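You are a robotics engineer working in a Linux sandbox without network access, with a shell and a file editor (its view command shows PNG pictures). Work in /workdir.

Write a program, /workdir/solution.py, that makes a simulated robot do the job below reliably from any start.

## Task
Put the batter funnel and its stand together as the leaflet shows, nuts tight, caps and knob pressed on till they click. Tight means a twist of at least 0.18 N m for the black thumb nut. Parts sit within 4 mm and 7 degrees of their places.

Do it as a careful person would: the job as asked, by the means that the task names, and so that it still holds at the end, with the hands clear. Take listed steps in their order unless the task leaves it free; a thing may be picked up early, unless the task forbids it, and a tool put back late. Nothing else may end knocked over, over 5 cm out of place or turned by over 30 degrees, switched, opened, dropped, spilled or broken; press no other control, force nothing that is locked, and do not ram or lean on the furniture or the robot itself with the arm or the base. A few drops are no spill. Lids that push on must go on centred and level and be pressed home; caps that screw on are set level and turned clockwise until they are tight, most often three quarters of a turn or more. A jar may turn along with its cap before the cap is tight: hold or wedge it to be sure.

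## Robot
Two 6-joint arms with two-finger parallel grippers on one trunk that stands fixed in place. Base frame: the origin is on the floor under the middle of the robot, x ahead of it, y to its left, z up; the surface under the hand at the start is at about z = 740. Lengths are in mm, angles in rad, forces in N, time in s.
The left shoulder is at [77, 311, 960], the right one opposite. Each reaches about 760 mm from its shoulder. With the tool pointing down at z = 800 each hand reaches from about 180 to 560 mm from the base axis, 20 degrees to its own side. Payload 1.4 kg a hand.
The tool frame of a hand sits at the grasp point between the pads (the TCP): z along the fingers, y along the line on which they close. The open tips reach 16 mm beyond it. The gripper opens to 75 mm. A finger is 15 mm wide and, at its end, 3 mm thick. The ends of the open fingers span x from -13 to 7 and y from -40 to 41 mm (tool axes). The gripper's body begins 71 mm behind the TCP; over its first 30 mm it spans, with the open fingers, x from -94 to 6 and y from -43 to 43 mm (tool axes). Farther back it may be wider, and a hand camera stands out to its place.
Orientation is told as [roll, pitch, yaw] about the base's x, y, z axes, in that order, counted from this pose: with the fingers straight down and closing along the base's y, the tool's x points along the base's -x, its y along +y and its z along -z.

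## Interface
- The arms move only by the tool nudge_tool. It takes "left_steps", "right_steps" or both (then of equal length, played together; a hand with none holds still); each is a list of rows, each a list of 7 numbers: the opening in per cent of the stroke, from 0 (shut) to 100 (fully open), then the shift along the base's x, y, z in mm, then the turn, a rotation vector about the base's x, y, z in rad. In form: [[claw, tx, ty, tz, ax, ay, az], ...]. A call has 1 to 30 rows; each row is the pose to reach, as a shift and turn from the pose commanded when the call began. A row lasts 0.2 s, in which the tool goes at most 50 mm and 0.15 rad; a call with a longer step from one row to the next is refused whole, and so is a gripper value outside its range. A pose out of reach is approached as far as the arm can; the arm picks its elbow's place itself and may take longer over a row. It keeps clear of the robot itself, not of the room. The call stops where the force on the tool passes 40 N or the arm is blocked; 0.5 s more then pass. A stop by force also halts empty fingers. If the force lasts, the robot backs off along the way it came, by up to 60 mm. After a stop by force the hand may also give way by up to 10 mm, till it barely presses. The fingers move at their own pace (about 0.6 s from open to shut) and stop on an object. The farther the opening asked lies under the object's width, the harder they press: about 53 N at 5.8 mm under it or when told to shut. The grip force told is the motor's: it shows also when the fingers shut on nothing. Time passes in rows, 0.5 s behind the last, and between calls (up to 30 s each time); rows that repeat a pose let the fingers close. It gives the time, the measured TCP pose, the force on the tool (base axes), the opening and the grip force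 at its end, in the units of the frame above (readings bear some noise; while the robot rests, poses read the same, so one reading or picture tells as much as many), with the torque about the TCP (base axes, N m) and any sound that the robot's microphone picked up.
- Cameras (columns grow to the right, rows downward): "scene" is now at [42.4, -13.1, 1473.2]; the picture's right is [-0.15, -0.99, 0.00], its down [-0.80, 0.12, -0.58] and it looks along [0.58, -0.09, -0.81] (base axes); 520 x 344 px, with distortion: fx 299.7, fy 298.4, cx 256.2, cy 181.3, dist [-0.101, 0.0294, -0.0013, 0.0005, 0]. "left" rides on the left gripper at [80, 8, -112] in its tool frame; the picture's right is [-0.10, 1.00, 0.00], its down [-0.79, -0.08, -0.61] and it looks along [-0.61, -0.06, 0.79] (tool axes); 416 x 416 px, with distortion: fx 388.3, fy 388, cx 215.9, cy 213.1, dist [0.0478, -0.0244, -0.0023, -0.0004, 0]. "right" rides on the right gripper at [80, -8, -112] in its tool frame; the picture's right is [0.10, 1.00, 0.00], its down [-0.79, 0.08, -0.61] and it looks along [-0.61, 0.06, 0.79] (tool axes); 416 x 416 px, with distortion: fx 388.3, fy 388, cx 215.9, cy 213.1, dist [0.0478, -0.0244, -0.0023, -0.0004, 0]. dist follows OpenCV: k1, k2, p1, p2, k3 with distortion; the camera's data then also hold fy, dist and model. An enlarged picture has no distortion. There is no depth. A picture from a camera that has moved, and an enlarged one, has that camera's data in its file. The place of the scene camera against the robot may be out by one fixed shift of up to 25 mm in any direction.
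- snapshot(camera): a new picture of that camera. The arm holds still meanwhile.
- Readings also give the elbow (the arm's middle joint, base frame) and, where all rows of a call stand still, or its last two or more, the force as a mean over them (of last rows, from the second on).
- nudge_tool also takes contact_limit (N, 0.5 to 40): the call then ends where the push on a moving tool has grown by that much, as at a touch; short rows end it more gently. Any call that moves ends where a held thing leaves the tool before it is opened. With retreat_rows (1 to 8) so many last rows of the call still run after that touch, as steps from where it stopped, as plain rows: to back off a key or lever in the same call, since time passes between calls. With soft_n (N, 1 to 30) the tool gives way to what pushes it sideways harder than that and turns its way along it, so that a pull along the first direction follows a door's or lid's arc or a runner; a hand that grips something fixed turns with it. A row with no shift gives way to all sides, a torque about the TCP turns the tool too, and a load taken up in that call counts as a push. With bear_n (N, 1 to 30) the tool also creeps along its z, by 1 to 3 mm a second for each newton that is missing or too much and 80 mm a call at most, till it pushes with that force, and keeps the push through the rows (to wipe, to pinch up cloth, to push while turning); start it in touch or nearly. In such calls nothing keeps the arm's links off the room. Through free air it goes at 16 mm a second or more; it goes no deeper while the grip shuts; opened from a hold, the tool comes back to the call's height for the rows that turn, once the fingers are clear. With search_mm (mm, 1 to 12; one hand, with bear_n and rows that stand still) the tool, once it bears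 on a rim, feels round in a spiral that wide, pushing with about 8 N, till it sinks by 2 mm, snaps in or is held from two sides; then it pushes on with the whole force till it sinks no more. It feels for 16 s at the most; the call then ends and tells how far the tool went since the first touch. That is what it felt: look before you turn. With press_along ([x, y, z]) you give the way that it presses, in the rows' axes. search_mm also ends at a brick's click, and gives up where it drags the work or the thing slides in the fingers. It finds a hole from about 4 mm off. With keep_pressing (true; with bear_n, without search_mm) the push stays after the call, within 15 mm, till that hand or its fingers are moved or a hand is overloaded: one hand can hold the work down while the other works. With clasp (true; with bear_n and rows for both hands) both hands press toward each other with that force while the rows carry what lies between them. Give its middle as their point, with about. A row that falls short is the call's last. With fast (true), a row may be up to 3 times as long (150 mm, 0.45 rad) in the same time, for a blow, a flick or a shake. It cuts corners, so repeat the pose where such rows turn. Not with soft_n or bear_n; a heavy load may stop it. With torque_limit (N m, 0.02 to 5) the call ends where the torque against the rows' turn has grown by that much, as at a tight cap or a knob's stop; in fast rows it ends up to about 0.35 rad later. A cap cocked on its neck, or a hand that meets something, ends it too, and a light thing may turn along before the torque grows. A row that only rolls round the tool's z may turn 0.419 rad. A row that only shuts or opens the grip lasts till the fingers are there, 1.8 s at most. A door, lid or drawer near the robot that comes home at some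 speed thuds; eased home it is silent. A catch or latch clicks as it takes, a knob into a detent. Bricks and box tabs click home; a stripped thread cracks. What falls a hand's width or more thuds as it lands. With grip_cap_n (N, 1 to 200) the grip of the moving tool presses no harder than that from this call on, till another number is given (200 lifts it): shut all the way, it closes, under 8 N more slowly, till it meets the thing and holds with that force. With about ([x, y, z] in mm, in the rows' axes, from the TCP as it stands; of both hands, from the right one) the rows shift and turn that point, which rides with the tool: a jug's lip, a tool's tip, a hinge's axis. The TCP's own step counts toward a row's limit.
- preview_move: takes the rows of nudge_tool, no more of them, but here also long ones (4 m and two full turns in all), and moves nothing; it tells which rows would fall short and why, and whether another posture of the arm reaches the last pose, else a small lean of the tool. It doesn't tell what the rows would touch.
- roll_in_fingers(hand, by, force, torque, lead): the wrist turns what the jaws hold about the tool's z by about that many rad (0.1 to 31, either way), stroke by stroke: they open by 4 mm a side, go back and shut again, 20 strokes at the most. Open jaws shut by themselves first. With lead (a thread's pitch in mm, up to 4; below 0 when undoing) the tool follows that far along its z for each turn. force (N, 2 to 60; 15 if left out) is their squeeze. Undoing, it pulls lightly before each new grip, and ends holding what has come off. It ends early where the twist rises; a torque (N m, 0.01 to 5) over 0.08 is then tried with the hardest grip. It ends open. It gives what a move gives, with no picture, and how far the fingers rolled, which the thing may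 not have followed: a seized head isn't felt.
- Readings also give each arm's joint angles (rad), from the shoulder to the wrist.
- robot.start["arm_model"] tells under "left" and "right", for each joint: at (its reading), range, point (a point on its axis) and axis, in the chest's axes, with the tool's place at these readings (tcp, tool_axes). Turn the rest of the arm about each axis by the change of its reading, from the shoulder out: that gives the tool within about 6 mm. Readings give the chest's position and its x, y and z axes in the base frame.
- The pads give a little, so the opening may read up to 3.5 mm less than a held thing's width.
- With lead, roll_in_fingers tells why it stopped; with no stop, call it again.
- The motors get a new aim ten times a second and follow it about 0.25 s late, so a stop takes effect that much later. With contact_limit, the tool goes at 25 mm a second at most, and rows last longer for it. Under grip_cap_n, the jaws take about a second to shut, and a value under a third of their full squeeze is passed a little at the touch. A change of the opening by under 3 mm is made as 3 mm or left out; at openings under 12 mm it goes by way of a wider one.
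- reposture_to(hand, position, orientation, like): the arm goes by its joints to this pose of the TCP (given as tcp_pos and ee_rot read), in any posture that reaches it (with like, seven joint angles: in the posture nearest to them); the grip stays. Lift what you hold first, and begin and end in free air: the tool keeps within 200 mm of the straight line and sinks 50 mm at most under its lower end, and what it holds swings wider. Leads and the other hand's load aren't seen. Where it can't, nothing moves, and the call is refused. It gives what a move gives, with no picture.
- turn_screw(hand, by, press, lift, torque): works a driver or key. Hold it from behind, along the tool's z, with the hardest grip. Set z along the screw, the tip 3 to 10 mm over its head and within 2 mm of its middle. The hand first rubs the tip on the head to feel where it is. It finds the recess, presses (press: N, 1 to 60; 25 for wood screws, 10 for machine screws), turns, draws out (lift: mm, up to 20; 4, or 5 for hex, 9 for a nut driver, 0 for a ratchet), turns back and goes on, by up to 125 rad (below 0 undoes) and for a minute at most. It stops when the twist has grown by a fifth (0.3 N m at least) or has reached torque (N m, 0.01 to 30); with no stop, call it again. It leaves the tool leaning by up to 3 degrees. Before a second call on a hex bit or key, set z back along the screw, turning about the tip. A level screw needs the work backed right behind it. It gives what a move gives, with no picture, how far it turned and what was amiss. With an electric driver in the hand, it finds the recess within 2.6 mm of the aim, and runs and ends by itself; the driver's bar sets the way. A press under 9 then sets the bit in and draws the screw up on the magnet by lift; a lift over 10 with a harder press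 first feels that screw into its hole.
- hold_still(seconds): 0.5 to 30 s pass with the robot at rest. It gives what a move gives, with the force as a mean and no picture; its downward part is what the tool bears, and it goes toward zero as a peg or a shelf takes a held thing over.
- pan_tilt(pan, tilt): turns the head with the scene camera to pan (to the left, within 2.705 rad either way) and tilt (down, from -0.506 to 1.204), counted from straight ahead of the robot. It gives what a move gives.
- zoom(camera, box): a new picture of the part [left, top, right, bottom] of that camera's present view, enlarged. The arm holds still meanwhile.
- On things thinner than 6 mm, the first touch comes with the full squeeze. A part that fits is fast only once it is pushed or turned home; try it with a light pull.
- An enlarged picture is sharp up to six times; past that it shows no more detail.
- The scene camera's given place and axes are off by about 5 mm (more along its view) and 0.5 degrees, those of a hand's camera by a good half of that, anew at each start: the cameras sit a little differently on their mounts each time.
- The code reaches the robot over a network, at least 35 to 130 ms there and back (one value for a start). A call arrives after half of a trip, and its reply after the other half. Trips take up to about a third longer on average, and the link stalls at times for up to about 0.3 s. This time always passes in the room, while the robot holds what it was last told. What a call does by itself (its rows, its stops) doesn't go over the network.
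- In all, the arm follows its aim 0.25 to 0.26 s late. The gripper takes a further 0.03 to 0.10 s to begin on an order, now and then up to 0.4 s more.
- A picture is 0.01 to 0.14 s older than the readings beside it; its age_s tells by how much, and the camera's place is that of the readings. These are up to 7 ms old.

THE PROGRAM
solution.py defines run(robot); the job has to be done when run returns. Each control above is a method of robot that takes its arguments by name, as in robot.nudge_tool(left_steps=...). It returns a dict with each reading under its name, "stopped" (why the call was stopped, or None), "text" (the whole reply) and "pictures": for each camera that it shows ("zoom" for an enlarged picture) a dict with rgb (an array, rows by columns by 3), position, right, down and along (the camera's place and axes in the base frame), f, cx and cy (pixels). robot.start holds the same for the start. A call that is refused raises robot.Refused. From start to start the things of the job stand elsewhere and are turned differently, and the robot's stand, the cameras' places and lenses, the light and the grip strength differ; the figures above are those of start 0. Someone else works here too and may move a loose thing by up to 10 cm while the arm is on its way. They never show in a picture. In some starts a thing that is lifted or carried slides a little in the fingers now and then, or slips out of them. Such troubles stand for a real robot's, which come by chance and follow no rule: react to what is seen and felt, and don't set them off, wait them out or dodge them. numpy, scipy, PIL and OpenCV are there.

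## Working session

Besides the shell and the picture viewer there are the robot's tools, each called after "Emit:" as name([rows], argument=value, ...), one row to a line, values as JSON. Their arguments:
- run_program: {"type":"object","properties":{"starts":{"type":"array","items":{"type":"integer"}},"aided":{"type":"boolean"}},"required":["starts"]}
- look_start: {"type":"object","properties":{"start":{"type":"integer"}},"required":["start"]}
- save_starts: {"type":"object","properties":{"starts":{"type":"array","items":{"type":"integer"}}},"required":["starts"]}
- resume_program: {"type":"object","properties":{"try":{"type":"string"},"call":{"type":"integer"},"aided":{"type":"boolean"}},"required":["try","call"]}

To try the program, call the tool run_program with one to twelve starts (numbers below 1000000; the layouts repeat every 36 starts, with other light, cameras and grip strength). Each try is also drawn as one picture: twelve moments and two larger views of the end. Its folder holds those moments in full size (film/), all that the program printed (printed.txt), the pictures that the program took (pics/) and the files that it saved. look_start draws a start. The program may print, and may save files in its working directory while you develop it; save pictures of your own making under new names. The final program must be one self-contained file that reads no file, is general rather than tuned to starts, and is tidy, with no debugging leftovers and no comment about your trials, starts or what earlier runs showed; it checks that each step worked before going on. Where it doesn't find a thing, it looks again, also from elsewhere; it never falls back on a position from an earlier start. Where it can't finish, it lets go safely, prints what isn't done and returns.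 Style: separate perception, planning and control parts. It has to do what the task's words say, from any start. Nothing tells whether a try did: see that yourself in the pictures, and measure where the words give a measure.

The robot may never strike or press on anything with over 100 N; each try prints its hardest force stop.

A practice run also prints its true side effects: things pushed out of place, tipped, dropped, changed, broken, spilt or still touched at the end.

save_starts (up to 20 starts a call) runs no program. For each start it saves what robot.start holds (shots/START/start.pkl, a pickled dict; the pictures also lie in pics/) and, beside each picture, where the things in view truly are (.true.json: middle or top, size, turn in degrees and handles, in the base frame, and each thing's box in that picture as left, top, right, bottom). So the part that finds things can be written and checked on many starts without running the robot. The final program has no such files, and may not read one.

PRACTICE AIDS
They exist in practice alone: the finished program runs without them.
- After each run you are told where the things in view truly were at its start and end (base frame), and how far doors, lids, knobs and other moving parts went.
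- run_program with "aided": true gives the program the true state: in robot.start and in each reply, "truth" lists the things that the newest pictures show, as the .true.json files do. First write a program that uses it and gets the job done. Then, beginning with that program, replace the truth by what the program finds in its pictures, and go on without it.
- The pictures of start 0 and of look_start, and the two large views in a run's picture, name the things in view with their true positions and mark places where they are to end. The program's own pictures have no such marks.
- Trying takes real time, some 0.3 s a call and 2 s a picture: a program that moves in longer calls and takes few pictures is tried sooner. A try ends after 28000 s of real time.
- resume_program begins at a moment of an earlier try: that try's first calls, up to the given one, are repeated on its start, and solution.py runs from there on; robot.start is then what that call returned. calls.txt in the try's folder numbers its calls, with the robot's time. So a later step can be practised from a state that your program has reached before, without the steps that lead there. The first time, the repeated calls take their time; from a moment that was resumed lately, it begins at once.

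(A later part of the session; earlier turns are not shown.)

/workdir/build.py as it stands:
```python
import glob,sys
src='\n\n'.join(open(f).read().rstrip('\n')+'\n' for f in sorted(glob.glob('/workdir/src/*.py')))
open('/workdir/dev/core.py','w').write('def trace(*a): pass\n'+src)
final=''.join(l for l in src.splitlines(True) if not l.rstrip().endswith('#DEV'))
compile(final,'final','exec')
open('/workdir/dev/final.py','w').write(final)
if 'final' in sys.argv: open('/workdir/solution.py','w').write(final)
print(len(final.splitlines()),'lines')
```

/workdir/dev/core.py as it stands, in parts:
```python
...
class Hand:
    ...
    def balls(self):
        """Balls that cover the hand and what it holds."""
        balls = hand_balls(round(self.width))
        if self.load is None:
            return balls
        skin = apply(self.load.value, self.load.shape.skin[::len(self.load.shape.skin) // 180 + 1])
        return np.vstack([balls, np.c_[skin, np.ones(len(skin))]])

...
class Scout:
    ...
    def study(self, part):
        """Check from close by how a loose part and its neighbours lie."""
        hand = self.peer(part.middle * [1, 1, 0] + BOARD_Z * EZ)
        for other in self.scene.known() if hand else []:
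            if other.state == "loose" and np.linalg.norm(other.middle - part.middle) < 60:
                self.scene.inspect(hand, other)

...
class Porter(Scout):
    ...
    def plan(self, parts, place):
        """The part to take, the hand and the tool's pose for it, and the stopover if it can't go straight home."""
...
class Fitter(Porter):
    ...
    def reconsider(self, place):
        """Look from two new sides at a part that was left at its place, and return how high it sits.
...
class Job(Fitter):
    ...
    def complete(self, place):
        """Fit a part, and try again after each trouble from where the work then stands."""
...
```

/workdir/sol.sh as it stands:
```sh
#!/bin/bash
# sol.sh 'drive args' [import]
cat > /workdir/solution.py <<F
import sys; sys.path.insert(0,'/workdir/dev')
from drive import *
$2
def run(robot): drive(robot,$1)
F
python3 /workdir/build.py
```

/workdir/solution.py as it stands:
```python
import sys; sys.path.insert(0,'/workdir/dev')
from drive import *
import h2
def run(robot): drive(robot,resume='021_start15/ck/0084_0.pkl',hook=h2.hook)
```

```bash
cd /workdir && df -h . | tail -1; du -sh runs; du -sh runs/027_start11/*
./sol.sh "tries=4"
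```

```text
/dev/vda        252G  3.0G   79G   4% /
1.4G	runs
40K	runs/027_start11/calls.txt
15M	runs/027_start11/ck
2.2M	runs/027_start11/film
1.1M	runs/027_start11/film.png
44K	runs/027_start11/log.txt
50M	runs/027_start11/looks
41M	runs/027_start11/pics
4.0K	runs/027_start11/printed.txt
4.0K	runs/027_start11/solution.py
2740 lines
```

Emit:
run_program(starts=[0,1,2,3,4,5,6,8,13,14,15,16])

```text
start 0: the program ran to its end; ended at 695 s after 689 calls; force stops 0; side effects: none; picture: runs/034_start0/film.png
truly, at the start (base frame, mm): stand leg middle [560.0, 355.0, 828.0], turned -90.0 degrees; stand leg middle [560.0, 297.0, 828.0], turned -90.0 degrees; stand leg middle [560.0, 239.0, 828.0], turned -90.0 degrees; drip cup middle [490.0, 120.0, 763.0], turned -157.0 degrees; narrow nozzle middle [533.0, -229.0, 763.0], turned 108.0 degrees; wide nozzle middle [362.0, -195.0, 763.0], turned 40.0 degrees; carrier ring middle [413.0, 280.0, 785.0], turned -90.0 degrees; steel batter funnel middle [503.0, -379.0, 815.0], turned 81.0 degrees; valve rod middle [550.0, -185.0, 832.0], turned -90.0 degrees; valve spring middle [472.0, -229.0, 765.0], turned -170.0 degrees; valve bridge middle [390.0, -340.0, 765.0], turned -90.0 degrees; leg cap middle [613.0, 283.0, 747.0], turned -24.0 degrees; leg cap middle [278.0, -149.0, 759.0], turned 98.0 degrees; leg cap middle [330.0, 128.0, 759.0], turned -122.0 degrees; black thumb nut middle [320.0, -300.0, 759.0], turned -90.0 degrees; black thumb nut middle [323.0, -413.0, 759.0], turned -42.0 degrees
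truly, at the end (base frame, mm): stand leg middle [381.0, -84.0, 842.0], turned -150.0 degrees; stand leg middle [381.0, 24.0, 842.0], turned -120.0 degrees; drip cup middle [434.0, -32.0, 780.0], turned -174.0 degrees; narrow nozzle middle [337.0, -6.0, 777.0], turned -164.0 degrees; wide nozzle middle [336.0, -54.0, 777.0], turned 68.0 degrees; carrier ring middle [444.0, -30.0, 925.0], turned -90.0 degrees; steel batter funnel middle [435.0, -31.0, 866.0], turned 90.0 degrees; valve rod middle [550.0, -185.0, 832.0], turned -90.0 degrees; valve spring middle [472.0, -229.0, 765.0], turned -170.0 degrees; valve bridge middle [390.0, -340.0, 765.0], turned -90.0 degrees; leg cap middle [381.0, -84.0, 916.0], turned -56.0 degrees; leg cap middle [382.0, 24.0, 916.0], turned 128.0 degrees; leg cap middle [511.0, -30.0, 916.0], turned 179.0 degrees; black thumb nut middle [320.0, -300.0, 759.0], turned -90.0 degrees; black thumb nut middle [323.0, -413.0, 759.0], turned -42.0 degrees; valve knob middle [252.0, 49.0, 753.0], turned -94.0 degrees
valve rod: it isn't where it was seen
valve rod: it isn't where it was seen
valve rod: it isn't where it was seen
valve rod: it isn't where it was seen
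failed

start 1: the program ran to its end; ended at 527 s after 596 calls; force stops 0; side effects: dropper cup is still touched; picture: runs/034_start1/film.png
truly, at the start (base frame, mm): stand leg middle [560.0, 305.0, 828.0], turned -90.0 degrees; stand leg middle [560.0, 247.0, 828.0], turned -90.0 degrees; stand leg middle [560.0, 189.0, 828.0], turned -90.0 degrees; drip cup middle [542.0, 86.0, 763.0], turned -11.0 degrees; narrow nozzle middle [366.0, -285.0, 763.0], turned 127.0 degrees; wide nozzle middle [279.0, -171.0, 763.0], turned -148.0 degrees; carrier ring middle [413.0, 230.0, 785.0], turned -90.0 degrees; steel batter funnel middle [507.0, -479.0, 815.0], turned -90.0 degrees; valve rod middle [550.0, -235.0, 832.0], turned -90.0 degrees; valve spring middle [310.0, -279.0, 765.0], turned -24.0 degrees; valve bridge middle [398.0, -456.0, 760.0], turned 88.0 degrees; leg cap middle [241.0, -99.0, 747.0], turned 104.0 degrees; leg cap middle [231.0, 122.0, 749.0], turned 108.0 degrees; leg cap middle [475.0, 76.0, 759.0], turned 70.0 degrees; black thumb nut middle [320.0, -350.0, 759.0], turned -90.0 degrees; black thumb nut middle [336.0, -481.0, 759.0], turned 104.0 degrees
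truly, at the end (base frame, mm): stand leg middle [560.0, 305.0, 828.0], turned -90.0 degrees; stand leg middle [560.0, 247.0, 828.0], turned -90.0 degrees; stand leg middle [560.0, 189.0, 828.0], turned -90.0 degrees; drip cup middle [436.0, -82.0, 811.0], turned -130.0 degrees; narrow nozzle middle [337.0, -56.0, 777.0], turned 159.0 degrees; wide nozzle middle [337.0, -105.0, 777.0], turned -163.0 degrees; carrier ring middle [414.0, 230.0, 785.0], turned -90.0 degrees; valve rod middle [550.0, -235.0, 832.0], turned -90.0 degrees; valve spring middle [310.0, -279.0, 765.0], turned -24.0 degrees; valve bridge middle [398.0, -456.0, 760.0], turned 88.0 degrees; leg cap middle [241.0, -99.0, 747.0], turned 104.0 degrees; leg cap middle [231.0, 122.0, 749.0], turned 108.0 degrees; leg cap middle [475.0, 76.0, 759.0], turned 70.0 degrees; black thumb nut middle [320.0, -350.0, 759.0], turned -90.0 degrees; black thumb nut middle [336.0, -481.0, 759.0], turned 104.0 degrees; enamel foot plate middle [423.0, -80.0, 771.0], turned -90.0 degrees
drip cup: it isn't where it was seen
drip cup: it doesn't go in
drip cup: it doesn't go in
drip cup: it doesn't go in
failed

start 2: the program ran to its end; ended at 604 s after 670 calls; force stops 0; side effects: dropper cup is still touched; picture: runs/034_start2/film.png
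truly, at the start (base frame, mm): stand leg middle [610.0, 455.0, 828.0], turned -90.0 degrees; stand leg middle [610.0, 397.0, 828.0], turned -90.0 degrees; stand leg middle [610.0, 339.0, 828.0], turned -90.0 degrees; drip cup middle [617.0, 256.0, 763.0], turned -105.0 degrees; narrow nozzle middle [426.0, -101.0, 763.0], turned -95.0 degrees; wide nozzle middle [511.0, -120.0, 763.0], turned -138.0 degrees; carrier ring middle [463.0, 380.0, 785.0], turned -90.0 degrees; steel batter funnel middle [555.0, -240.0, 815.0], turned -90.0 degrees; valve rod middle [600.0, -85.0, 832.0], turned -90.0 degrees; valve spring middle [339.0, 31.0, 765.0], turned 74.0 degrees; valve bridge middle [440.0, -240.0, 765.0], turned -90.0 degrees; leg cap middle [338.0, 314.0, 759.0], turned 26.0 degrees; leg cap middle [479.0, 265.0, 759.0], turned -17.0 degrees; leg cap middle [328.0, 371.0, 759.0], turned 28.0 degrees; black thumb nut middle [370.0, -200.0, 759.0], turned -90.0 degrees; black thumb nut middle [486.0, -372.0, 753.0], turned 0.0 degrees
truly, at the end (base frame, mm): stand leg middle [610.0, 455.0, 828.0], turned -90.0 degrees; stand leg middle [610.0, 397.0, 828.0], turned -90.0 degrees; stand leg middle [610.0, 339.0, 828.0], turned -90.0 degrees; drip cup middle [486.0, 69.0, 812.0], turned -135.0 degrees; narrow nozzle middle [387.0, 94.0, 777.0], turned -76.0 degrees; wide nozzle middle [387.0, 47.0, 777.0], turned -49.0 degrees; carrier ring middle [463.0, 380.0, 785.0], turned -90.0 degrees; steel batter funnel middle [555.0, -240.0, 815.0], turned -90.0 degrees; valve rod middle [600.0, -85.0, 832.0], turned -90.0 degrees; valve spring middle [339.0, 31.0, 765.0], turned 74.0 degrees; valve bridge middle [440.0, -240.0, 765.0], turned -90.0 degrees;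 leg cap middle [338.0, 314.0, 759.0], turned 26.0 degrees; leg cap middle [479.0, 265.0, 759.0], turned -17.0 degrees; leg cap middle [328.0, 371.0, 759.0], turned 28.0 degrees; black thumb nut middle [370.0, -200.0, 759.0], turned -90.0 degrees; valve knob middle [549.0, 226.0, 763.0], turned -140.0 degrees
drip cup: it doesn't go in
drip cup: it doesn't go in
drip cup: it doesn't go in
drip cup: it doesn't go in
failed

start 3: the program ran to its end; ended at 505 s after 561 calls; force stops 0; side effects: dropper cup is still touched; picture: runs/034_start3/film.png
truly, at the start (base frame, mm): stand leg middle [610.0, 347.0, 828.0], turned -90.0 degrees; stand leg middle [610.0, 289.0, 828.0], turned -90.0 degrees; drip cup middle [314.0, 63.0, 760.0], turned 77.0 degrees; narrow nozzle middle [429.0, 214.0, 763.0], turned -149.0 degrees; wide nozzle middle [328.0, -140.0, 763.0], turned -172.0 degrees; carrier ring middle [463.0, 330.0, 785.0], turned -90.0 degrees; valve rod middle [600.0, -135.0, 832.0], turned -90.0 degrees; valve spring middle [664.0, -184.0, 746.0], turned -83.0 degrees; valve bridge middle [440.0, -290.0, 765.0], turned -90.0 degrees; leg cap middle [639.0, 191.0, 759.0], turned 12.0 degrees; leg cap middle [331.0, 306.0, 759.0], turned -75.0 degrees; leg cap middle [338.0, -76.0, 759.0], turned -148.0 degrees; black thumb nut middle [370.0, -250.0, 759.0], turned -90.0 degrees; black thumb nut middle [394.0, -336.0, 759.0], turned -136.0 degrees; valve knob middle [408.0, -171.0, 763.0], turned -109.0 degrees; enamel foot plate middle [473.0, 20.0, 771.0], turned -90.0 degrees
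truly, at the end (base frame, mm): stand leg middle [610.0, 405.0, 828.0], turned -90.0 degrees; stand leg middle [610.0, 347.0, 828.0], turned -90.0 degrees; stand leg middle [610.0, 289.0, 828.0], turned -90.0 degrees; drip cup middle [485.0, 20.0, 810.0], turned -30.0 degrees; narrow nozzle middle [387.0, 44.0, 777.0], turned -179.0 degrees; wide nozzle middle [387.0, -4.0, 777.0], turned -157.0 degrees; carrier ring middle [464.0, 330.0, 785.0], turned -90.0 degrees; steel batter funnel middle [591.0, -368.0, 815.0], turned -134.0 degrees; valve bridge middle [440.0, -290.0, 765.0], turned -90.0 degrees; leg cap middle [639.0, 191.0, 759.0], turned 12.0 degrees; leg cap middle [331.0, 306.0, 759.0], turned -75.0 degrees; leg cap middle [338.0, -76.0, 759.0], turned -148.0 degrees; black thumb nut middle [370.0, -250.0, 759.0], turned -90.0 degrees; black thumb nut middle [394.0, -336.0, 759.0], turned -136.0 degrees; valve knob middle [408.0, -171.0, 763.0], turned -109.0 degrees; enamel foot plate middle [473.0, 20.0, 771.0], turned -90.0 degrees
drip cup: it doesn't go in
drip cup: it doesn't go in
drip cup: it doesn't go in
drip cup: this grip doesn't reach its place
failed

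start 4: the program ran to its end; ended at 554 s after 651 calls; force stops 0; side effects: dropper cup is still touched; picture: runs/034_start4/film.png
truly, at the start (base frame, mm): stand leg middle [560.0, 247.0, 828.0], turned -90.0 degrees; stand leg middle [560.0, 189.0, 828.0], turned -90.0 degrees; drip cup middle [570.0, 113.0, 763.0], turned -167.0 degrees; narrow nozzle middle [454.0, -247.0, 763.0], turned 129.0 degrees; wide nozzle middle [340.0, -342.0, 763.0], turned -13.0 degrees; carrier ring middle [413.0, 230.0, 785.0], turned -90.0 degrees; steel batter funnel middle [505.0, -390.0, 815.0], turned -90.0 degrees; valve rod middle [550.0, -235.0, 832.0], turned -90.0 degrees; valve spring middle [279.0, -284.0, 765.0], turned -40.0 degrees; valve bridge middle [390.0, -390.0, 765.0], turned -90.0 degrees; leg cap middle [282.0, 30.0, 759.0], turned 177.0 degrees; leg cap middle [249.0, 189.0, 747.0], turned 61.0 degrees; leg cap middle [262.0, -125.0, 749.0], turned -97.0 degrees; black thumb nut middle [287.0, -347.0, 759.0], turned -117.0 degrees; black thumb nut middle [304.0, -439.0, 759.0], turned -23.0 degrees; valve knob middle [252.0, -208.0, 753.0], turned 120.0 degrees
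truly, at the end (base frame, mm): stand leg middle [560.0, 305.0, 828.0], turned -90.0 degrees; stand leg middle [560.0, 247.0, 828.0], turned -90.0 degrees; stand leg middle [560.0, 189.0, 828.0], turned -90.0 degrees; drip cup middle [436.0, -81.0, 809.0], turned -164.0 degrees; narrow nozzle middle [337.0, -56.0, 777.0], turned 159.0 degrees; wide nozzle middle [337.0, -103.0, 777.0], turned 16.0 degrees; carrier ring middle [414.0, 230.0, 785.0], turned -90.0 degrees; steel batter funnel middle [505.0, -390.0, 815.0], turned -90.0 degrees; valve spring middle [279.0, -284.0, 765.0], turned -40.0 degrees; valve bridge middle [390.0, -390.0, 765.0], turned -90.0 degrees; leg cap middle [282.0, 30.0, 759.0], turned 176.0 degrees; leg cap middle [249.0, 189.0, 747.0], turned 61.0 degrees; leg cap middle [262.0, -125.0, 749.0], turned -97.0 degrees; black thumb nut middle [287.0, -347.0, 759.0], turned -117.0 degrees; black thumb nut middle [304.0, -439.0, 759.0], turned -23.0 degrees; valve knob middle [252.0, -208.0, 753.0], turned 120.0 degrees
drip cup: it doesn't go in
drip cup: it doesn't go in
drip cup: it doesn't go in
drip cup: it doesn't go in
failed

start 5: the program ran to its end; ended at 478 s after 521 calls; force stops 0; side effects: dropper cup is still touched; picture: runs/034_start5/film.png
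truly, at the start (base frame, mm): stand leg middle [660.0, 297.0, 828.0], turned -90.0 degrees; stand leg middle [660.0, 239.0, 828.0], turned -90.0 degrees; drip cup middle [369.0, 210.0, 761.0], turned 59.0 degrees; narrow nozzle middle [386.0, -22.0, 763.0], turned -10.0 degrees; wide nozzle middle [342.0, -227.0, 750.0], turned -101.0 degrees; carrier ring middle [513.0, 280.0, 785.0], turned -90.0 degrees; steel batter funnel middle [638.0, -353.0, 815.0], turned -69.0 degrees; valve rod middle [650.0, -185.0, 832.0], turned -90.0 degrees; valve spring middle [434.0, -232.0, 765.0], turned -90.0 degrees; valve bridge middle [466.0, -417.0, 760.0], turned 104.0 degrees; leg cap middle [602.0, 119.0, 759.0], turned 118.0 degrees; leg cap middle [379.0, 49.0, 759.0], turned -168.0 degrees; leg cap middle [533.0, -193.0, 759.0], turned 175.0 degrees; black thumb nut middle [420.0, -300.0, 759.0], turned -90.0 degrees; black thumb nut middle [385.0, -365.0, 759.0], turned 57.0 degrees; valve knob middle [607.0, -185.0, 763.0], turned -110.0 degrees
truly, at the end (base frame, mm): stand leg middle [660.0, 355.0, 828.0], turned -90.0 degrees; stand leg middle [660.0, 297.0, 828.0], turned -90.0 degrees; drip cup middle [540.0, -31.0, 814.0], turned 157.0 degrees; narrow nozzle middle [437.0, -6.0, 777.0], turned -12.0 degrees; wide nozzle middle [437.0, -54.0, 777.0], turned 175.0 degrees; carrier ring middle [514.0, 280.0, 785.0], turned -90.0 degrees; steel batter funnel middle [638.0, -353.0, 815.0], turned -69.0 degrees; valve spring middle [434.0, -232.0, 765.0], turned -90.0 degrees; leg cap middle [602.0, 119.0, 759.0], turned 118.0 degrees; leg cap middle [379.0, 49.0, 759.0], turned -168.0 degrees; leg cap middle [533.0, -193.0, 759.0], turned 175.0 degrees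; valve knob middle [607.0, -185.0, 763.0], turned -110.0 degrees; enamel foot plate middle [523.0, -30.0, 771.0], turned -90.0 degrees; bamboo parts board middle [535.0, -30.0, 758.0], turned -90.0 degrees; batter funnel leaflet middle [874.0, -34.0, 873.0], turned -98.0 degrees
drip cup: this grip doesn't reach its place
drip cup: this grip doesn't reach its place
drip cup: it doesn't go in
drip cup: it doesn't go in
failed

start 6: the program ran to its end; ended at 740 s after 803 calls; force stops 0; side effects: dropper cap is still touched; picture: runs/034_start6/film.png
truly, at the start (base frame, mm): stand leg middle [560.0, 239.0, 828.0], turned -90.0 degrees; drip cup middle [505.0, 140.0, 763.0], turned -90.0 degrees; narrow nozzle middle [320.0, -175.0, 763.0], turned -90.0 degrees; wide nozzle middle [353.0, -221.0, 763.0], turned -176.0 degrees; carrier ring middle [413.0, 280.0, 785.0], turned -90.0 degrees; steel batter funnel middle [500.0, -390.0, 815.0], turned 79.0 degrees; valve rod middle [550.0, -185.0, 832.0], turned -90.0 degrees; valve spring middle [261.0, -419.0, 746.0], turned -94.0 degrees; valve bridge middle [390.0, -340.0, 765.0], turned -90.0 degrees; leg cap middle [261.0, 42.0, 749.0], turned 88.0 degrees; leg cap middle [239.0, 209.0, 747.0], turned -157.0 degrees; leg cap middle [593.0, 122.0, 759.0], turned -62.0 degrees; black thumb nut middle [320.0, -300.0, 759.0], turned -90.0 degrees; black thumb nut middle [282.0, -384.0, 759.0], turned 9.0 degrees; valve knob middle [279.0, -128.0, 763.0], turned -19.0 degrees; enamel foot plate middle [422.0, -30.0, 771.0], turned -90.0 degrees
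truly, at the end (base frame, mm): stand leg middle [381.0, 24.0, 842.0], turned -141.0 degrees; stand leg middle [511.0, -30.0, 842.0], turned -119.0 degrees; stand leg middle [381.0, -83.0, 842.0], turned -118.0 degrees; narrow nozzle middle [337.0, -6.0, 777.0], turned -60.0 degrees; wide nozzle middle [338.0, -54.0, 777.0], turned -146.0 degrees; carrier ring middle [443.0, -30.0, 926.0], turned -90.0 degrees; steel batter funnel middle [500.0, -390.0, 815.0], turned 79.0 degrees; valve rod middle [550.0, -185.0, 832.0], turned -90.0 degrees; valve spring middle [261.0, -419.0, 746.0], turned -94.0 degrees; valve bridge middle [390.0, -340.0, 765.0], turned -90.0 degrees; leg cap middle [261.0, 42.0, 749.0], turned 88.0 degrees; leg cap middle [379.0, 24.0, 934.0], turned -107.0 degrees; leg cap middle [511.0, -29.0, 916.0], turned -46.0 degrees; black thumb nut middle [320.0, -300.0, 759.0], turned -90.0 degrees; black thumb nut middle [282.0, -384.0, 759.0], turned 9.0 degrees; valve knob middle [279.0, -128.0, 763.0], turned -19.0 degrees
drip cup: it doesn't sit right
cap on the left leg: it doesn't go in
cap on the left leg: it doesn't go in
cap on the left leg: there is no room to set it down
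cap on the left leg: it doesn't go in
failed

start 8: the program ran to its end; ended at 1735 s after 1281 calls; force stops 0; side effects: none; picture: runs/034_start8/film.png
truly, at the start (base frame, mm): stand leg middle [510.0, 305.0, 828.0], turned -90.0 degrees; stand leg middle [510.0, 189.0, 828.0], turned -90.0 degrees; drip cup middle [488.0, 83.0, 763.0], turned 153.0 degrees; narrow nozzle middle [230.0, -169.0, 763.0], turned 105.0 degrees; wide nozzle middle [574.0, -307.0, 749.0], turned -132.0 degrees; carrier ring middle [363.0, 230.0, 785.0], turned -90.0 degrees; steel batter funnel middle [499.0, -439.0, 815.0], turned -23.0 degrees; valve rod middle [500.0, -235.0, 832.0], turned -90.0 degrees; valve spring middle [233.0, -112.0, 765.0], turned -20.0 degrees; valve bridge middle [263.0, -437.0, 760.0], turned -173.0 degrees; leg cap middle [233.0, 115.0, 759.0], turned 173.0 degrees; leg cap middle [233.0, -50.0, 759.0], turned -65.0 degrees; leg cap middle [438.0, -221.0, 759.0], turned -1.0 degrees; black thumb nut middle [250.0, -355.0, 759.0], turned -149.0 degrees; black thumb nut middle [333.0, -508.0, 759.0], turned -28.0 degrees; valve knob middle [297.0, -299.0, 763.0], turned -158.0 degrees
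truly, at the end (base frame, mm): stand leg middle [461.0, -80.0, 842.0], turned -145.0 degrees; stand leg middle [332.0, -134.0, 842.0], turned -142.0 degrees; stand leg middle [331.0, -26.0, 842.0], turned -122.0 degrees; drip cup middle [386.0, -79.0, 777.0], turned 139.0 degrees; narrow nozzle middle [287.0, -55.0, 777.0], turned 119.0 degrees; wide nozzle middle [287.0, -104.0, 777.0], turned -37.0 degrees; carrier ring middle [394.0, -80.0, 925.0], turned -90.0 degrees; steel batter funnel middle [385.0, -79.0, 866.0], turned 90.0 degrees; valve rod middle [385.0, -79.0, 885.0], turned -57.0 degrees; valve spring middle [386.0, -79.0, 916.0], turned 25.0 degrees; valve bridge middle [385.0, -79.0, 925.0], turned 90.0 degrees; leg cap middle [461.0, -80.0, 916.0], turned 90.0 degrees; leg cap middle [331.0, -26.0, 916.0], turned -35.0 degrees; leg cap middle [332.0, -134.0, 916.0], turned -28.0 degrees; black thumb nut middle [385.0, -156.0, 945.0], turned -34.0 degrees; black thumb nut middle [385.0, -4.0, 945.0], turned 29.0 degrees
wide nozzle: the right arm has no free way
drip cup: it isn't where it was seen
done

start 13: the program ran to its end; ended at 558 s after 637 calls; force stops 0; side effects: dropper cup is still touched; picture: runs/034_start13/film.png
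truly, at the start (base frame, mm): stand leg middle [560.0, 347.0, 828.0], turned -90.0 degrees; stand leg middle [560.0, 289.0, 828.0], turned -90.0 degrees; drip cup middle [287.0, 300.0, 763.0], turned 82.0 degrees; narrow nozzle middle [362.0, 197.0, 763.0], turned 5.0 degrees; wide nozzle middle [278.0, 0.0, 763.0], turned -15.0 degrees; carrier ring middle [413.0, 330.0, 785.0], turned -90.0 degrees; steel batter funnel middle [493.0, -332.0, 815.0], turned -97.0 degrees; valve rod middle [550.0, -135.0, 832.0], turned -90.0 degrees; valve bridge middle [390.0, -290.0, 765.0], turned -90.0 degrees; leg cap middle [265.0, 145.0, 747.0], turned -96.0 degrees; leg cap middle [580.0, 193.0, 759.0], turned -110.0 degrees; leg cap middle [282.0, 40.0, 759.0], turned 117.0 degrees; black thumb nut middle [301.0, -385.0, 759.0], turned -106.0 degrees; valve knob middle [464.0, -175.0, 763.0], turned 163.0 degrees; enamel foot plate middle [422.0, 20.0, 771.0], turned -90.0 degrees; bamboo parts board middle [435.0, 20.0, 758.0], turned -90.0 degrees
truly, at the end (base frame, mm): stand leg middle [560.0, 405.0, 828.0], turned -90.0 degrees; stand leg middle [560.0, 347.0, 828.0], turned -90.0 degrees; stand leg middle [560.0, 289.0, 828.0], turned -90.0 degrees; drip cup middle [435.0, 19.0, 808.0], turned -20.0 degrees; narrow nozzle middle [337.0, 44.0, 777.0], turned -26.0 degrees; wide nozzle middle [337.0, -5.0, 777.0], turned -28.0 degrees; carrier ring middle [414.0, 330.0, 785.0], turned -90.0 degrees; valve rod middle [550.0, -135.0, 832.0], turned -90.0 degrees; valve spring middle [338.0, -168.0, 765.0], turned -42.0 degrees; valve bridge middle [390.0, -290.0, 765.0], turned -90.0 degrees; leg cap middle [265.0, 145.0, 747.0], turned -96.0 degrees; leg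 cap middle [580.0, 193.0, 759.0], turned -110.0 degrees; leg cap middle [282.0, 40.0, 759.0], turned 117.0 degrees; valve knob middle [464.0, -175.0, 763.0], turned 163.0 degrees; enamel foot plate middle [423.0, 20.0, 771.0], turned -90.0 degrees; bamboo parts board middle [435.0, 20.0, 758.0], turned -90.0 degrees
drip cup: it doesn't go in
drip cup: it doesn't go in
drip cup: it doesn't go in
drip cup: it doesn't go in
failed

start 14: the program ran to its end; ended at 934 s after 1050 calls; force stops 0; side effects: none; picture: runs/034_start14/film.png
truly, at the start (base frame, mm): stand leg middle [610.0, 405.0, 828.0], turned -90.0 degrees; stand leg middle [610.0, 347.0, 828.0], turned -90.0 degrees; stand leg middle [610.0, 289.0, 828.0], turned -90.0 degrees; drip cup middle [512.0, 190.0, 763.0], turned 117.0 degrees; narrow nozzle middle [288.0, 103.0, 749.0], turned -146.0 degrees; wide nozzle middle [462.0, -167.0, 763.0], turned -1.0 degrees; carrier ring middle [463.0, 330.0, 785.0], turned -90.0 degrees; valve spring middle [405.0, -158.0, 765.0], turned -179.0 degrees; valve bridge middle [440.0, -290.0, 765.0], turned -90.0 degrees; leg cap middle [360.0, 205.0, 759.0], turned 44.0 degrees; leg cap middle [313.0, 209.0, 747.0], turned 78.0 degrees; leg cap middle [336.0, 305.0, 759.0], turned 30.0 degrees; black thumb nut middle [370.0, -250.0, 759.0], turned -90.0 degrees; black thumb nut middle [365.0, -402.0, 759.0], turned 39.0 degrees; valve knob middle [298.0, 65.0, 753.0], turned -101.0 degrees; enamel foot plate middle [472.0, 20.0, 771.0], turned -90.0 degrees
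truly, at the end (base frame, mm): stand leg middle [431.0, 74.0, 842.0], turned -135.0 degrees; stand leg middle [431.0, -33.0, 842.0], turned -135.0 degrees; drip cup middle [486.0, 21.0, 777.0], turned 58.0 degrees; narrow nozzle middle [387.0, 44.0, 777.0], turned -22.0 degrees; wide nozzle middle [387.0, -4.0, 777.0], turned 27.0 degrees; carrier ring middle [494.0, 20.0, 925.0], turned -90.0 degrees; steel batter funnel middle [485.0, 19.0, 866.0], turned 90.0 degrees; valve rod middle [600.0, -135.0, 832.0], turned -90.0 degrees; valve spring middle [405.0, -158.0, 765.0], turned -179.0 degrees; valve bridge middle [440.0, -290.0, 765.0], turned -90.0 degrees; leg cap middle [561.0, 20.0, 916.0], turned 77.0 degrees; leg cap middle [431.0, -33.0, 916.0], turned -53.0 degrees; leg cap middle [431.0, 73.0, 916.0], turned -15.0 degrees; black thumb nut middle [370.0, -250.0, 759.0], turned -90.0 degrees; black thumb nut middle [365.0, -402.0, 759.0], turned 39.0 degrees; valve knob middle [298.0, 65.0, 753.0], turned -101.0 degrees
drip cup: it doesn't go in
drip cup: it doesn't go in
valve rod: it isn't where it was seen
valve rod: it isn't where it was seen
valve rod: it isn't where it was seen
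valve rod: it isn't where it was seen
failed

start 15: the program ran to its end; ended at 256 s after 291 calls; force stops 0; side effects: none; picture: runs/034_start15/film.png
truly, at the start (base frame, mm): stand leg middle [510.0, 255.0, 828.0], turned -90.0 degrees; stand leg middle [510.0, 197.0, 828.0], turned -90.0 degrees; stand leg middle [510.0, 139.0, 828.0], turned -90.0 degrees; drip cup middle [490.0, 72.0, 763.0], turned 17.0 degrees; narrow nozzle middle [190.0, -440.0, 749.0], turned 48.0 degrees; wide nozzle middle [190.0, -108.0, 749.0], turned -99.0 degrees; carrier ring middle [363.0, 180.0, 785.0], turned -90.0 degrees; steel batter funnel middle [500.0, -452.0, 815.0], turned -42.0 degrees; valve rod middle [500.0, -285.0, 832.0], turned -90.0 degrees; valve spring middle [196.0, -222.0, 746.0], turned 71.0 degrees; valve bridge middle [340.0, -440.0, 765.0], turned -90.0 degrees; leg cap middle [243.0, -76.0, 759.0], turned 83.0 degrees; leg cap middle [248.0, 145.0, 759.0], turned -39.0 degrees; black thumb nut middle [285.0, -402.0, 759.0], turned -84.0 degrees; black thumb nut middle [291.0, -558.0, 759.0], turned -64.0 degrees; valve knob middle [454.0, -304.0, 763.0], turned 133.0 degrees
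truly, at the end (base frame, mm): stand leg middle [510.0, 255.0, 828.0], turned -90.0 degrees; stand leg middle [510.0, 197.0, 828.0], turned -90.0 degrees; stand leg middle [510.0, 139.0, 828.0], turned -90.0 degrees; drip cup middle [490.0, 72.0, 763.0], turned 17.0 degrees; narrow nozzle middle [190.0, -440.0, 749.0], turned 48.0 degrees; wide nozzle middle [300.0, -245.0, 763.0], turned -13.0 degrees; carrier ring middle [364.0, 180.0, 785.0], turned -90.0 degrees; steel batter funnel middle [500.0, -452.0, 815.0], turned -43.0 degrees; valve rod middle [500.0, -285.0, 832.0], turned -90.0 degrees; valve spring middle [196.0, -222.0, 746.0], turned 71.0 degrees; valve bridge middle [340.0, -440.0, 765.0], turned -90.0 degrees; leg cap middle [245.0, -74.0, 759.0], turned 83.0 degrees; leg cap middle [248.0, 145.0, 759.0], turned -39.0 degrees; black thumb nut middle [285.0, -402.0, 759.0], turned -84.0 degrees; black thumb nut middle [291.0, -558.0, 759.0], turned -64.0 degrees; enamel foot plate middle [372.0, -130.0, 771.0], turned -90.0 degrees
wide nozzle: it isn't where it was seen
wide nozzle: it isn't where it was seen
wide nozzle: it isn't where it was seen
wide nozzle: stopped in row 19 (right hand): the held thing left the tool; the commanded pose is now the measured one
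failed

start 16: the program ran to its end; ended at 715 s after 856 calls; force stops 0; side effects: none; picture: runs/034_start16/film.png
truly, at the start (base frame, mm): stand leg middle [560.0, 355.0, 828.0], turned -90.0 degrees; stand leg middle [560.0, 297.0, 828.0], turned -90.0 degrees; stand leg middle [560.0, 239.0, 828.0], turned -90.0 degrees; drip cup middle [553.0, 125.0, 763.0], turned 139.0 degrees; narrow nozzle middle [236.0, -15.0, 749.0], turned -17.0 degrees; wide nozzle middle [290.0, -243.0, 763.0], turned -162.0 degrees; carrier ring middle [413.0, 280.0, 785.0], turned -90.0 degrees; steel batter funnel middle [517.0, -400.0, 815.0], turned -127.0 degrees; valve rod middle [550.0, -185.0, 832.0], turned -90.0 degrees; valve bridge middle [390.0, -340.0, 765.0], turned -90.0 degrees; leg cap middle [608.0, 242.0, 749.0], turned 93.0 degrees; leg cap middle [283.0, -174.0, 759.0], turned -122.0 degrees; leg cap middle [263.0, 10.0, 749.0], turned -112.0 degrees; black thumb nut middle [320.0, -300.0, 759.0], turned -90.0 degrees; black thumb nut middle [328.0, -411.0, 759.0], turned 127.0 degrees; valve knob middle [346.0, -214.0, 763.0], turned 140.0 degrees
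truly, at the end (base frame, mm): stand leg middle [381.0, 24.0, 842.0], turned -136.0 degrees; stand leg middle [511.0, -30.0, 842.0], turned -121.0 degrees; stand leg middle [382.0, -83.0, 842.0], turned -133.0 degrees; drip cup middle [436.0, -29.0, 777.0], turned 111.0 degrees; narrow nozzle middle [337.0, -6.0, 777.0], turned 23.0 degrees; wide nozzle middle [337.0, -53.0, 777.0], turned -150.0 degrees; carrier ring middle [444.0, -30.0, 925.0], turned -90.0 degrees; steel batter funnel middle [517.0, -400.0, 815.0], turned -127.0 degrees; valve rod middle [550.0, -185.0, 832.0], turned -90.0 degrees; valve spring middle [473.0, -233.0, 765.0], turned -179.0 degrees; valve bridge middle [390.0, -340.0, 765.0], turned -90.0 degrees; leg cap middle [608.0, 242.0, 749.0], turned 93.0 degrees; leg cap middle [511.0, -30.0, 916.0], turned -154.0 degrees; leg cap middle [381.0, 24.0, 916.0], turned 41.0 degrees; black thumb nut middle [320.0, -300.0, 759.0], turned -90.0 degrees; black thumb nut middle [328.0, -411.0, 759.0], turned 127.0 degrees
wide nozzle: it isn't where it was seen
cap on the left leg: it isn't where it was seen
cap on the left leg: no hand can bring it to its place
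cap on the left leg: no hand can bring it to its place
cap on the right leg: it isn't where it was seen
cap on the right leg: it isn't where it was seen
cap on the right leg: it isn't where it was seen
cap on the right leg: it isn't where it was seen
failed
```

```bash
cd /workdir; for s in 0 1 2 3 4 5 6 8 13 14 15 16; do echo $s $(grep CHECKPOINT runs/034_start$s/log.txt | tail -1) $(grep MISSING runs/034_start$s/log.txt); done; awk '/===== drip cup/,0' runs/034_start2/log.txt | cut -c1-150 | head -60
```

```text
0 [641 656s] CHECKPOINT 11 real 1218 cpu 105 [74 112s] MISSING []
1 [163 193s] CHECKPOINT 2 real 502 cpu 72 [75 114s] MISSING []
2 [161 190s] CHECKPOINT 2 real 468 cpu 58 [71 101s] MISSING []
3 [189 201s] CHECKPOINT 2 real 516 cpu 80 [72 104s] MISSING []
4 [151 164s] CHECKPOINT 2 real 399 cpu 45 [66 86s] MISSING []
5 [195 211s] CHECKPOINT 2 real 494 cpu 59 [68 94s] MISSING []
6 [500 502s] CHECKPOINT 8 real 972 cpu 86 [71 104s] MISSING []
8 [1275 1724s] CHECKPOINT end real 3367 cpu 151 [73 108s] MISSING []
13 [166 186s] CHECKPOINT 2 real 469 cpu 62 [70 105s] MISSING []
14 [985 891s] CHECKPOINT 11 real 1549 cpu 124 [68 92s] MISSING []
15 [99 127s] CHECKPOINT 0 real 407 cpu 72 [99 127s] MISSING []
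16 [705 613s] CHECKPOINT 9 real 1173 cpu 136 [69 98s] MISSING []
[161 190s] ===== drip cup
[162 190s] look 82 head 0.89 s0.7 PLATE:0.88/142/0.2 BOARD:0.00/9/0.0
[163 190s] look 83 head 0.93 s0.6 drip cup:0.93/55/0.2
[164 190s] look 84 head 0.98 s0.0 leg:0.98/166/0.0
[165 190s] look 85 head 0.00 s0.0 leg:0.00/0/0.0
[166 190s] look 86 head 0.00 s0.0 leg:0.00/0/0.0
[167 190s] look 87 head 0.85 s0.5 carrier ring:0.85/119/0.3
[168 190s] look 88 head 0.47 s0.5 funnel:0.47/106/0.2
[169 190s] look 89 head 1.00 s0.1 valve rod:1.00/60/0.1
[170 190s] look 90 head 0.00 s0.0 bridge:0.00/0/0.0
[170 190s] plan drip cup left 7.13 30.0 14.0 1.0 True [132.4 185.8 763. ] 0.0
[172 197s] ident 91 l drip cup OK [133.7 184.9 762.2] [cup 1 e0.81 c0.92 g2.31 m1.381e+04] [cup 179 e0.76 c0.93 g1.91 m1.033e+04]
[178 204s] steer left [-0.3 -0.2 -1.4  6.9 17.2  2.6] 4
[179 204s] look 92 l 0.61 s3.7 drip cup:0.61/531/1.5
[181 206s] steer left [-0.1 -0.3 -0.8  2.3 18.1  3.2] 2
[184 209s] steer left [ -0.7  -0.3  -1.3 -12.3  -4.4  -7. ] 1
[185 211s] grip 53.7 14.9
[187 212s] look 93 l 0.64 s1.2 drip cup:0.64/495/2.3
[191 225s] look 94 l 0.74 s2.2 drip cup:0.69/367/1.2 PLATE:0.81/275/1.2
[192 225s] jolt 0.45 0.66
[192 225s] look 95 r 0.72 s2.5 drip cup:0.66/221/7.6 PLATE:0.74/619/1.5
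[193 226s] steer left [ 0.7 -0.3 -1.7 -0.7 -7.9 -0. ] 0
[194 226s] look 96 l 0.69 s1.8 drip cup:0.61/415/0.7 PLATE:0.78/385/0.5
[195 226s] look 97 r 0.72 s1.2 drip cup:0.57/240/0.2 PLATE:0.79/481/0.1
[196 228s] steer left [ 0.3  0.4  0.2  6.1 -4.6  3.3] 1
[197 230s] entered [-0.6  0.1  3.7  0. ]
[201 233s] steer left [ 1.6  0.1  1.4 11.1 11.  -5.5] 2
[202 233s] look 98 l 0.71 s1.3 drip cup:0.63/423/0.1 PLATE:0.79/418/0.6
[203 233s] look 99 r 0.72 s0.8 drip cup:0.55/223/0.3 PLATE:0.80/466/0.0
[208 238s] steer left [ 0.5  0.3  0.2 16.7 29.2 14. ] 4
[209 239s] entered [ 3.7 -3.   5.1  0. ]
[213 243s] steer left [ 0.6 -0.4 -0.3 14.  11.6  6.4] 2
[214 243s] look 100 l 0.69 s3.0 drip cup:0.62/420/0.1 PLATE:0.77/383/1.7
[215 243s] look 101 r 0.72 s1.2 drip cup:0.58/227/0.3 PLATE:0.79/438/0.1
[220 248s] steer left [ 0.3 -0.6 -0.5 17.6 37.5 -0.2] 4
[221 249s] entered [ 6.1 -3.9  5.   0. ]
[222 250s] steer left [ 0.5 -0.1 -1.5 -4.   0.1  0. ] 0
[223 250s] jolt 0.56 0.72
[223 250s] look 102 l 0.75 s2.5 drip cup:0.72/395/6.6 PLATE:0.78/404/1.1
[224 250s] jolt 0.43 0.62
[224 250s] look 103 r 0.73 s1.2 drip cup:0.62/236/4.5 PLATE:0.79/443/0.1
[229 255s] steer left [-0.1  0.5  0.5 21.2 17.   2.9] 4
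[230 256s] entered [-1.8 -0.4  2.8  0. ]
[234 260s] steer left [  1.1  -0.5   2.   -5.2 -11.1   4.6] 2
[235 260s] jolt 0.58 0.7
[235 260s] look 104 l 0.73 s3.4 drip cup:0.70/405/4.3 PLATE:0.77/426/1.7
[236 260s] jolt 0.43 0.74
[236 260s] look 105 r 0.75 s1.4 drip cup:0.74/242/4.7 PLATE:0.75/436/0.1
[241 264s] steer left [ -0.4  -0.    1.7 -14.5  -9.   -9.1] 4
[242 266s] entered [ 0.5 -0.7  3.7  0. ]
[245 268s] steer left [ 0.7 -0.6  1.  -4.   0.6  3.8] 2
[246 268s] jolt 0.56 0.69
[246 268s] look 106 l 0.73 s1.5 drip cup:0.69/404/4.4 PLATE:0.76/418/0.6
[247 268s] jolt 0.43 0.68
[247 268s] look 107 r 0.74 s1.3 drip cup:0.68/231/3.9 PLATE:0.78/430/0.1
[252 273s] steer left [ 0.8 -0.3 -0.2 -5.1 19.   3. ] 4
[253 275s] entered [-0.4  1.5  3.3  0. ]
[256 277s] steer left [ 0.6 -0.  -1.2 -2.1 13.3  2.6] 2
[257 277s] jolt 0.56 0.75
[257 277s] look 108 l 0.77 s1.3 drip cup:0.75/400/5.0 PLATE:0.79/400/0.4
```

```bash
cd /workdir && cat lk.py; python3 lk.py 034_start2 91-97,102,103,104,105,106 330
```

```text
import sys,glob,cv2,numpy as np
d=sys.argv[1] if sys.argv[1][0]=='/' else sorted(glob.glob('/workdir/runs/'+sys.argv[1]))[-1]; ids=[]
for a in sys.argv[2].split(','):
    ids+=list(range(int(a.split('-')[0]),int(a.split('-')[-1])+1))
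size=int(sys.argv[3]) if len(sys.argv)>3 else 300; cols=min(len(ids),1500//size)
M=np.zeros((size*((len(ids)+cols-1)//cols),size*cols,3),np.uint8)
    im=cv2.imread(f'{d}/looks/{i:03d}.jpg')
    if im is None: continue
    im=cv2.resize(im,(size,size*im.shape[0]//im.shape[1]),interpolation=cv2.INTER_AREA); M[k//cols*size:k//cols*size+im.shape[0],k%cols*size:k%cols*size+size]=im
cv2.imwrite('/workdir/pics/a.png',M)
```

View /workdir/pics/a.png

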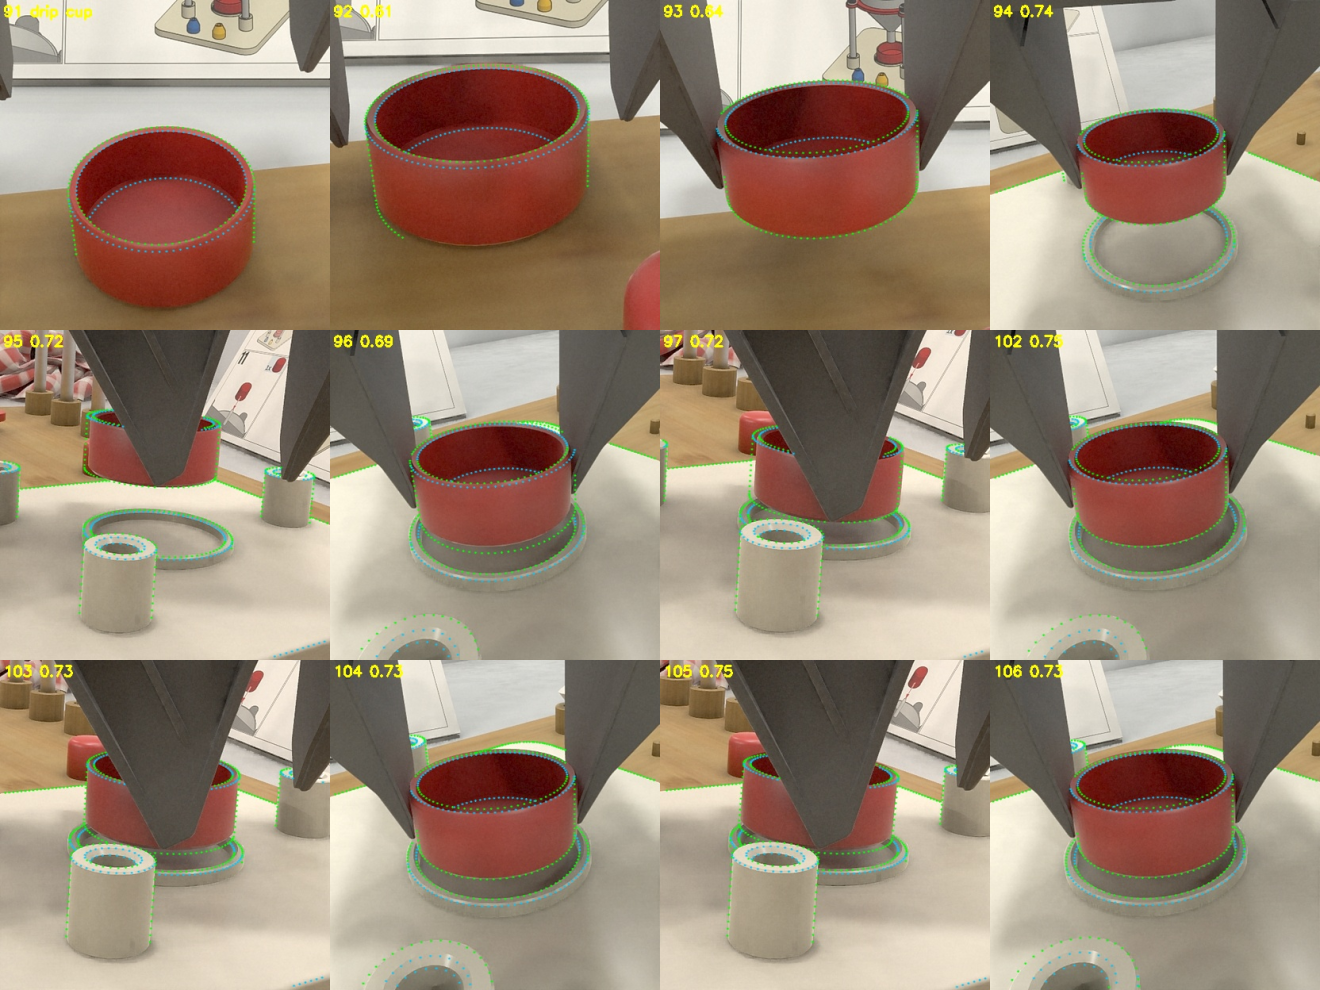

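```bash
cd /workdir && for s in 0 14; do awk '/===== valve rod/,0' runs/034_start$s/log.txt | grep -v "^ " | cut -c1-170 | head -22; done; cat dev/refit.py dev/t23.py
```

```text
[641 656s] ===== valve rod
[642 656s] look 257 head 0.86 s0.2 PLATE:0.85/390/0.1 BOARD:1.00/26/0.0
[643 656s] look 258 head 0.00 s0.0 valve rod:0.00/0/0.0
[644 656s] look 259 head 0.97 s0.3 bridge:0.97/156/0.2
[644 656s] plan valve rod right 6.15 40.0 14.0 1.0 True [ 115.4 -155.3  832.3] 0.0
[646 659s] ident 260 r valve rod no
[646 659s] TROUBLE valve rod it isn't where it was seen
[649 661s] look 261 head 0.90 s0.6 PLATE:0.88/392/0.0 BOARD:0.98/90/0.0
[650 661s] look 262 head 0.98 s0.3 bridge:0.98/377/0.1
[653 669s] look 263 head 0.91 s0.2 PLATE:0.89/392/0.0 BOARD:0.98/90/0.0
[654 669s] look 264 head 0.68 s0.4 spring:0.68/96/0.1
[655 669s] look 265 head 0.98 s0.1 bridge:0.98/377/0.1
[656 669s] look 266 head 0.67 s0.2 thumb nut:0.67/190/0.1
[657 669s] look 267 head 0.70 s0.3 thumb nut:0.70/210/0.1
[658 669s] look 268 head 0.85 s1.1 knob:0.85/110/0.1
[659 669s] ident 269 head valve rod OK [ 116.5 -155.6  831.3] [rod 0 e0.97 c0.67 g0.88 m0.9709]
[659 669s] plan valve rod right 6.15 40.0 14.0 1.0 True [ 116.5 -155.6  831.2] 0.0
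[661 674s] ident 270 r valve rod no
[661 674s] TROUBLE valve rod it isn't where it was seen
[664 676s] look 271 head 0.90 s0.3 PLATE:0.88/393/0.0 BOARD:0.98/90/0.0
[665 676s] look 272 head 0.99 s0.1 bridge:0.99/376/0.0
[667 680s] look 273 head 0.91 s0.2 PLATE:0.90/393/0.0 BOARD:0.98/90/0.0
[985 891s] ===== valve rod
[986 891s] look 370 head 0.89 s0.6 PLATE:0.88/323/0.2 BOARD:1.00/27/0.0
[987 891s] look 371 head 0.00 s0.0 valve rod:0.00/0/0.0
[988 891s] look 372 head 0.00 s0.0 bridge:0.00/0/0.0
[988 891s] plan valve rod right 6.44 50.0 14.0 1.0 True [ 115.4 -155.   832.8] 0.0
[990 894s] ident 373 r valve rod no
[990 894s] TROUBLE valve rod it isn't where it was seen
[993 896s] look 374 head 0.90 s0.5 PLATE:0.88/410/0.0 BOARD:0.99/84/0.0
[994 896s] look 375 head 0.96 s0.1 bridge:0.96/387/0.0
[997 904s] look 376 head 0.91 s0.3 PLATE:0.89/410/0.0 BOARD:0.99/84/0.0
[998 904s] look 377 head 0.67 s1.5 spring:0.67/98/0.1
[999 904s] look 378 head 0.97 s0.5 bridge:0.97/392/0.2
[1000 904s] look 379 head 0.58 s0.3 thumb nut:0.58/182/0.1
[1001 904s] look 380 head 0.24 s2.7 thumb nut:0.24/132/2.7
[1002 904s] look 381 head 0.91 s0.4 knob:0.91/104/0.1
[1003 904s] ident 382 head valve rod OK [ 117.1 -155.4  830.9] [rod 0 e0.95 c1.00 g0.89 m0.9543]
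[1019 904s] ident 383 head thumb nut OK [-114.2 -270.3  759. ] [nut 0 e0.66 c0.85 g3.04 m2783] [nut 180 e0.48 c0.86 g2.61 m2231]
[1020 904s] ident 384 head thumb nut no [ -52.6 -378.7  759. ] [nut 0 e0.60 c0.42 g1.20 m977.7]
[1020 904s] plan valve rod right 6.44 50.0 14.0 1.0 True [ 117.1 -155.4  830.9] 0.0
[1022 912s] ident 385 r valve rod no
[1022 912s] TROUBLE valve rod it isn't where it was seen
[1025 914s] look 386 head 0.89 s0.2 PLATE:0.87/411/0.0 BOARD:1.00/85/0.0
from tools import *
import ba2, glob
from ba2 import PB, lathe, show
def fitfile(run,k):
    d,bodies,others,hands=pickle.load(open(glob.glob(f'/workdir/runs/{run}/looks/{k:03d}.fit')[0],'rb'))
    d['rgb']=cv2.imdecode(d['rgb'],1); return thaw(d),bodies,others,hands
def shape_of(n): return KINDS[n].shape if n in KINDS else vars(core)[n]
import core
def refit(groups,models,size=375,cols=4,**o):
    """groups: (run,[ids]); models: name -> (fn,par)"""
    V=[];X=[]
    for run,ids in groups:
        bs=None
        for k in ids[::-1]:
            pic,bodies,others,hands=fitfile(run,k)
            if bs is None:
                bs=[PB(*models[n],T.copy(),(1.5,.03)) if n in models else PB(lambda p,n=n:shape_of(n),{},T.copy(),(.7,.004)) for n,T in bodies]
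            pic.extra=[Fixed(T,hand_shape(w)) for T,w in hands]+[Fixed(T,shape_of(n)) for n,T in others]
            V.append((pic,bs))
    ve=ba2.visible_edges; ba2.visible_edges=lambda pic,b,others,px: ve(pic,b,list(others)+pic.extra,px)
    ba2.ba(V,**{**dict(reaches=(8,6,5,4,3,3,2,2,2),cam_sig=(.5,.002),coarse=False),**o}); ba2.visible_edges=ve
    ims=[]
    for p,bs in V:
        rgb=p.rgb; p.rgb=bright(rgb); a=overlay(p,bs,p.extra,px=9); p.rgb=rgb
        ims.append(cv2.resize(np.ascontiguousarray(a[::-1,::-1]),(size,size),interpolation=cv2.INTER_AREA))
    tile(ims,cols)
from refit import *
R='027_start11'
nut=(lathe("[(ri,1),(ri+1,0),(rc,0),(rc,hc),(r,hc),(r,h-c),(r-c,h),(rb+.05,h),(rb,h-.05),(ri,h-.05),(ri,1)]"),dict(ri=3.2,rc=7.3,hc=5.,r=12.4,h=14.,c=.6,rb=7.3))
refit([(R,[350]),(R,[351]),(R,[352,353]),(R,[354,355]),(R,[360,361]),(R,[407]),(R,[408]),(R,[413])],{'thumb nut':nut},size=300,cols=5)
```

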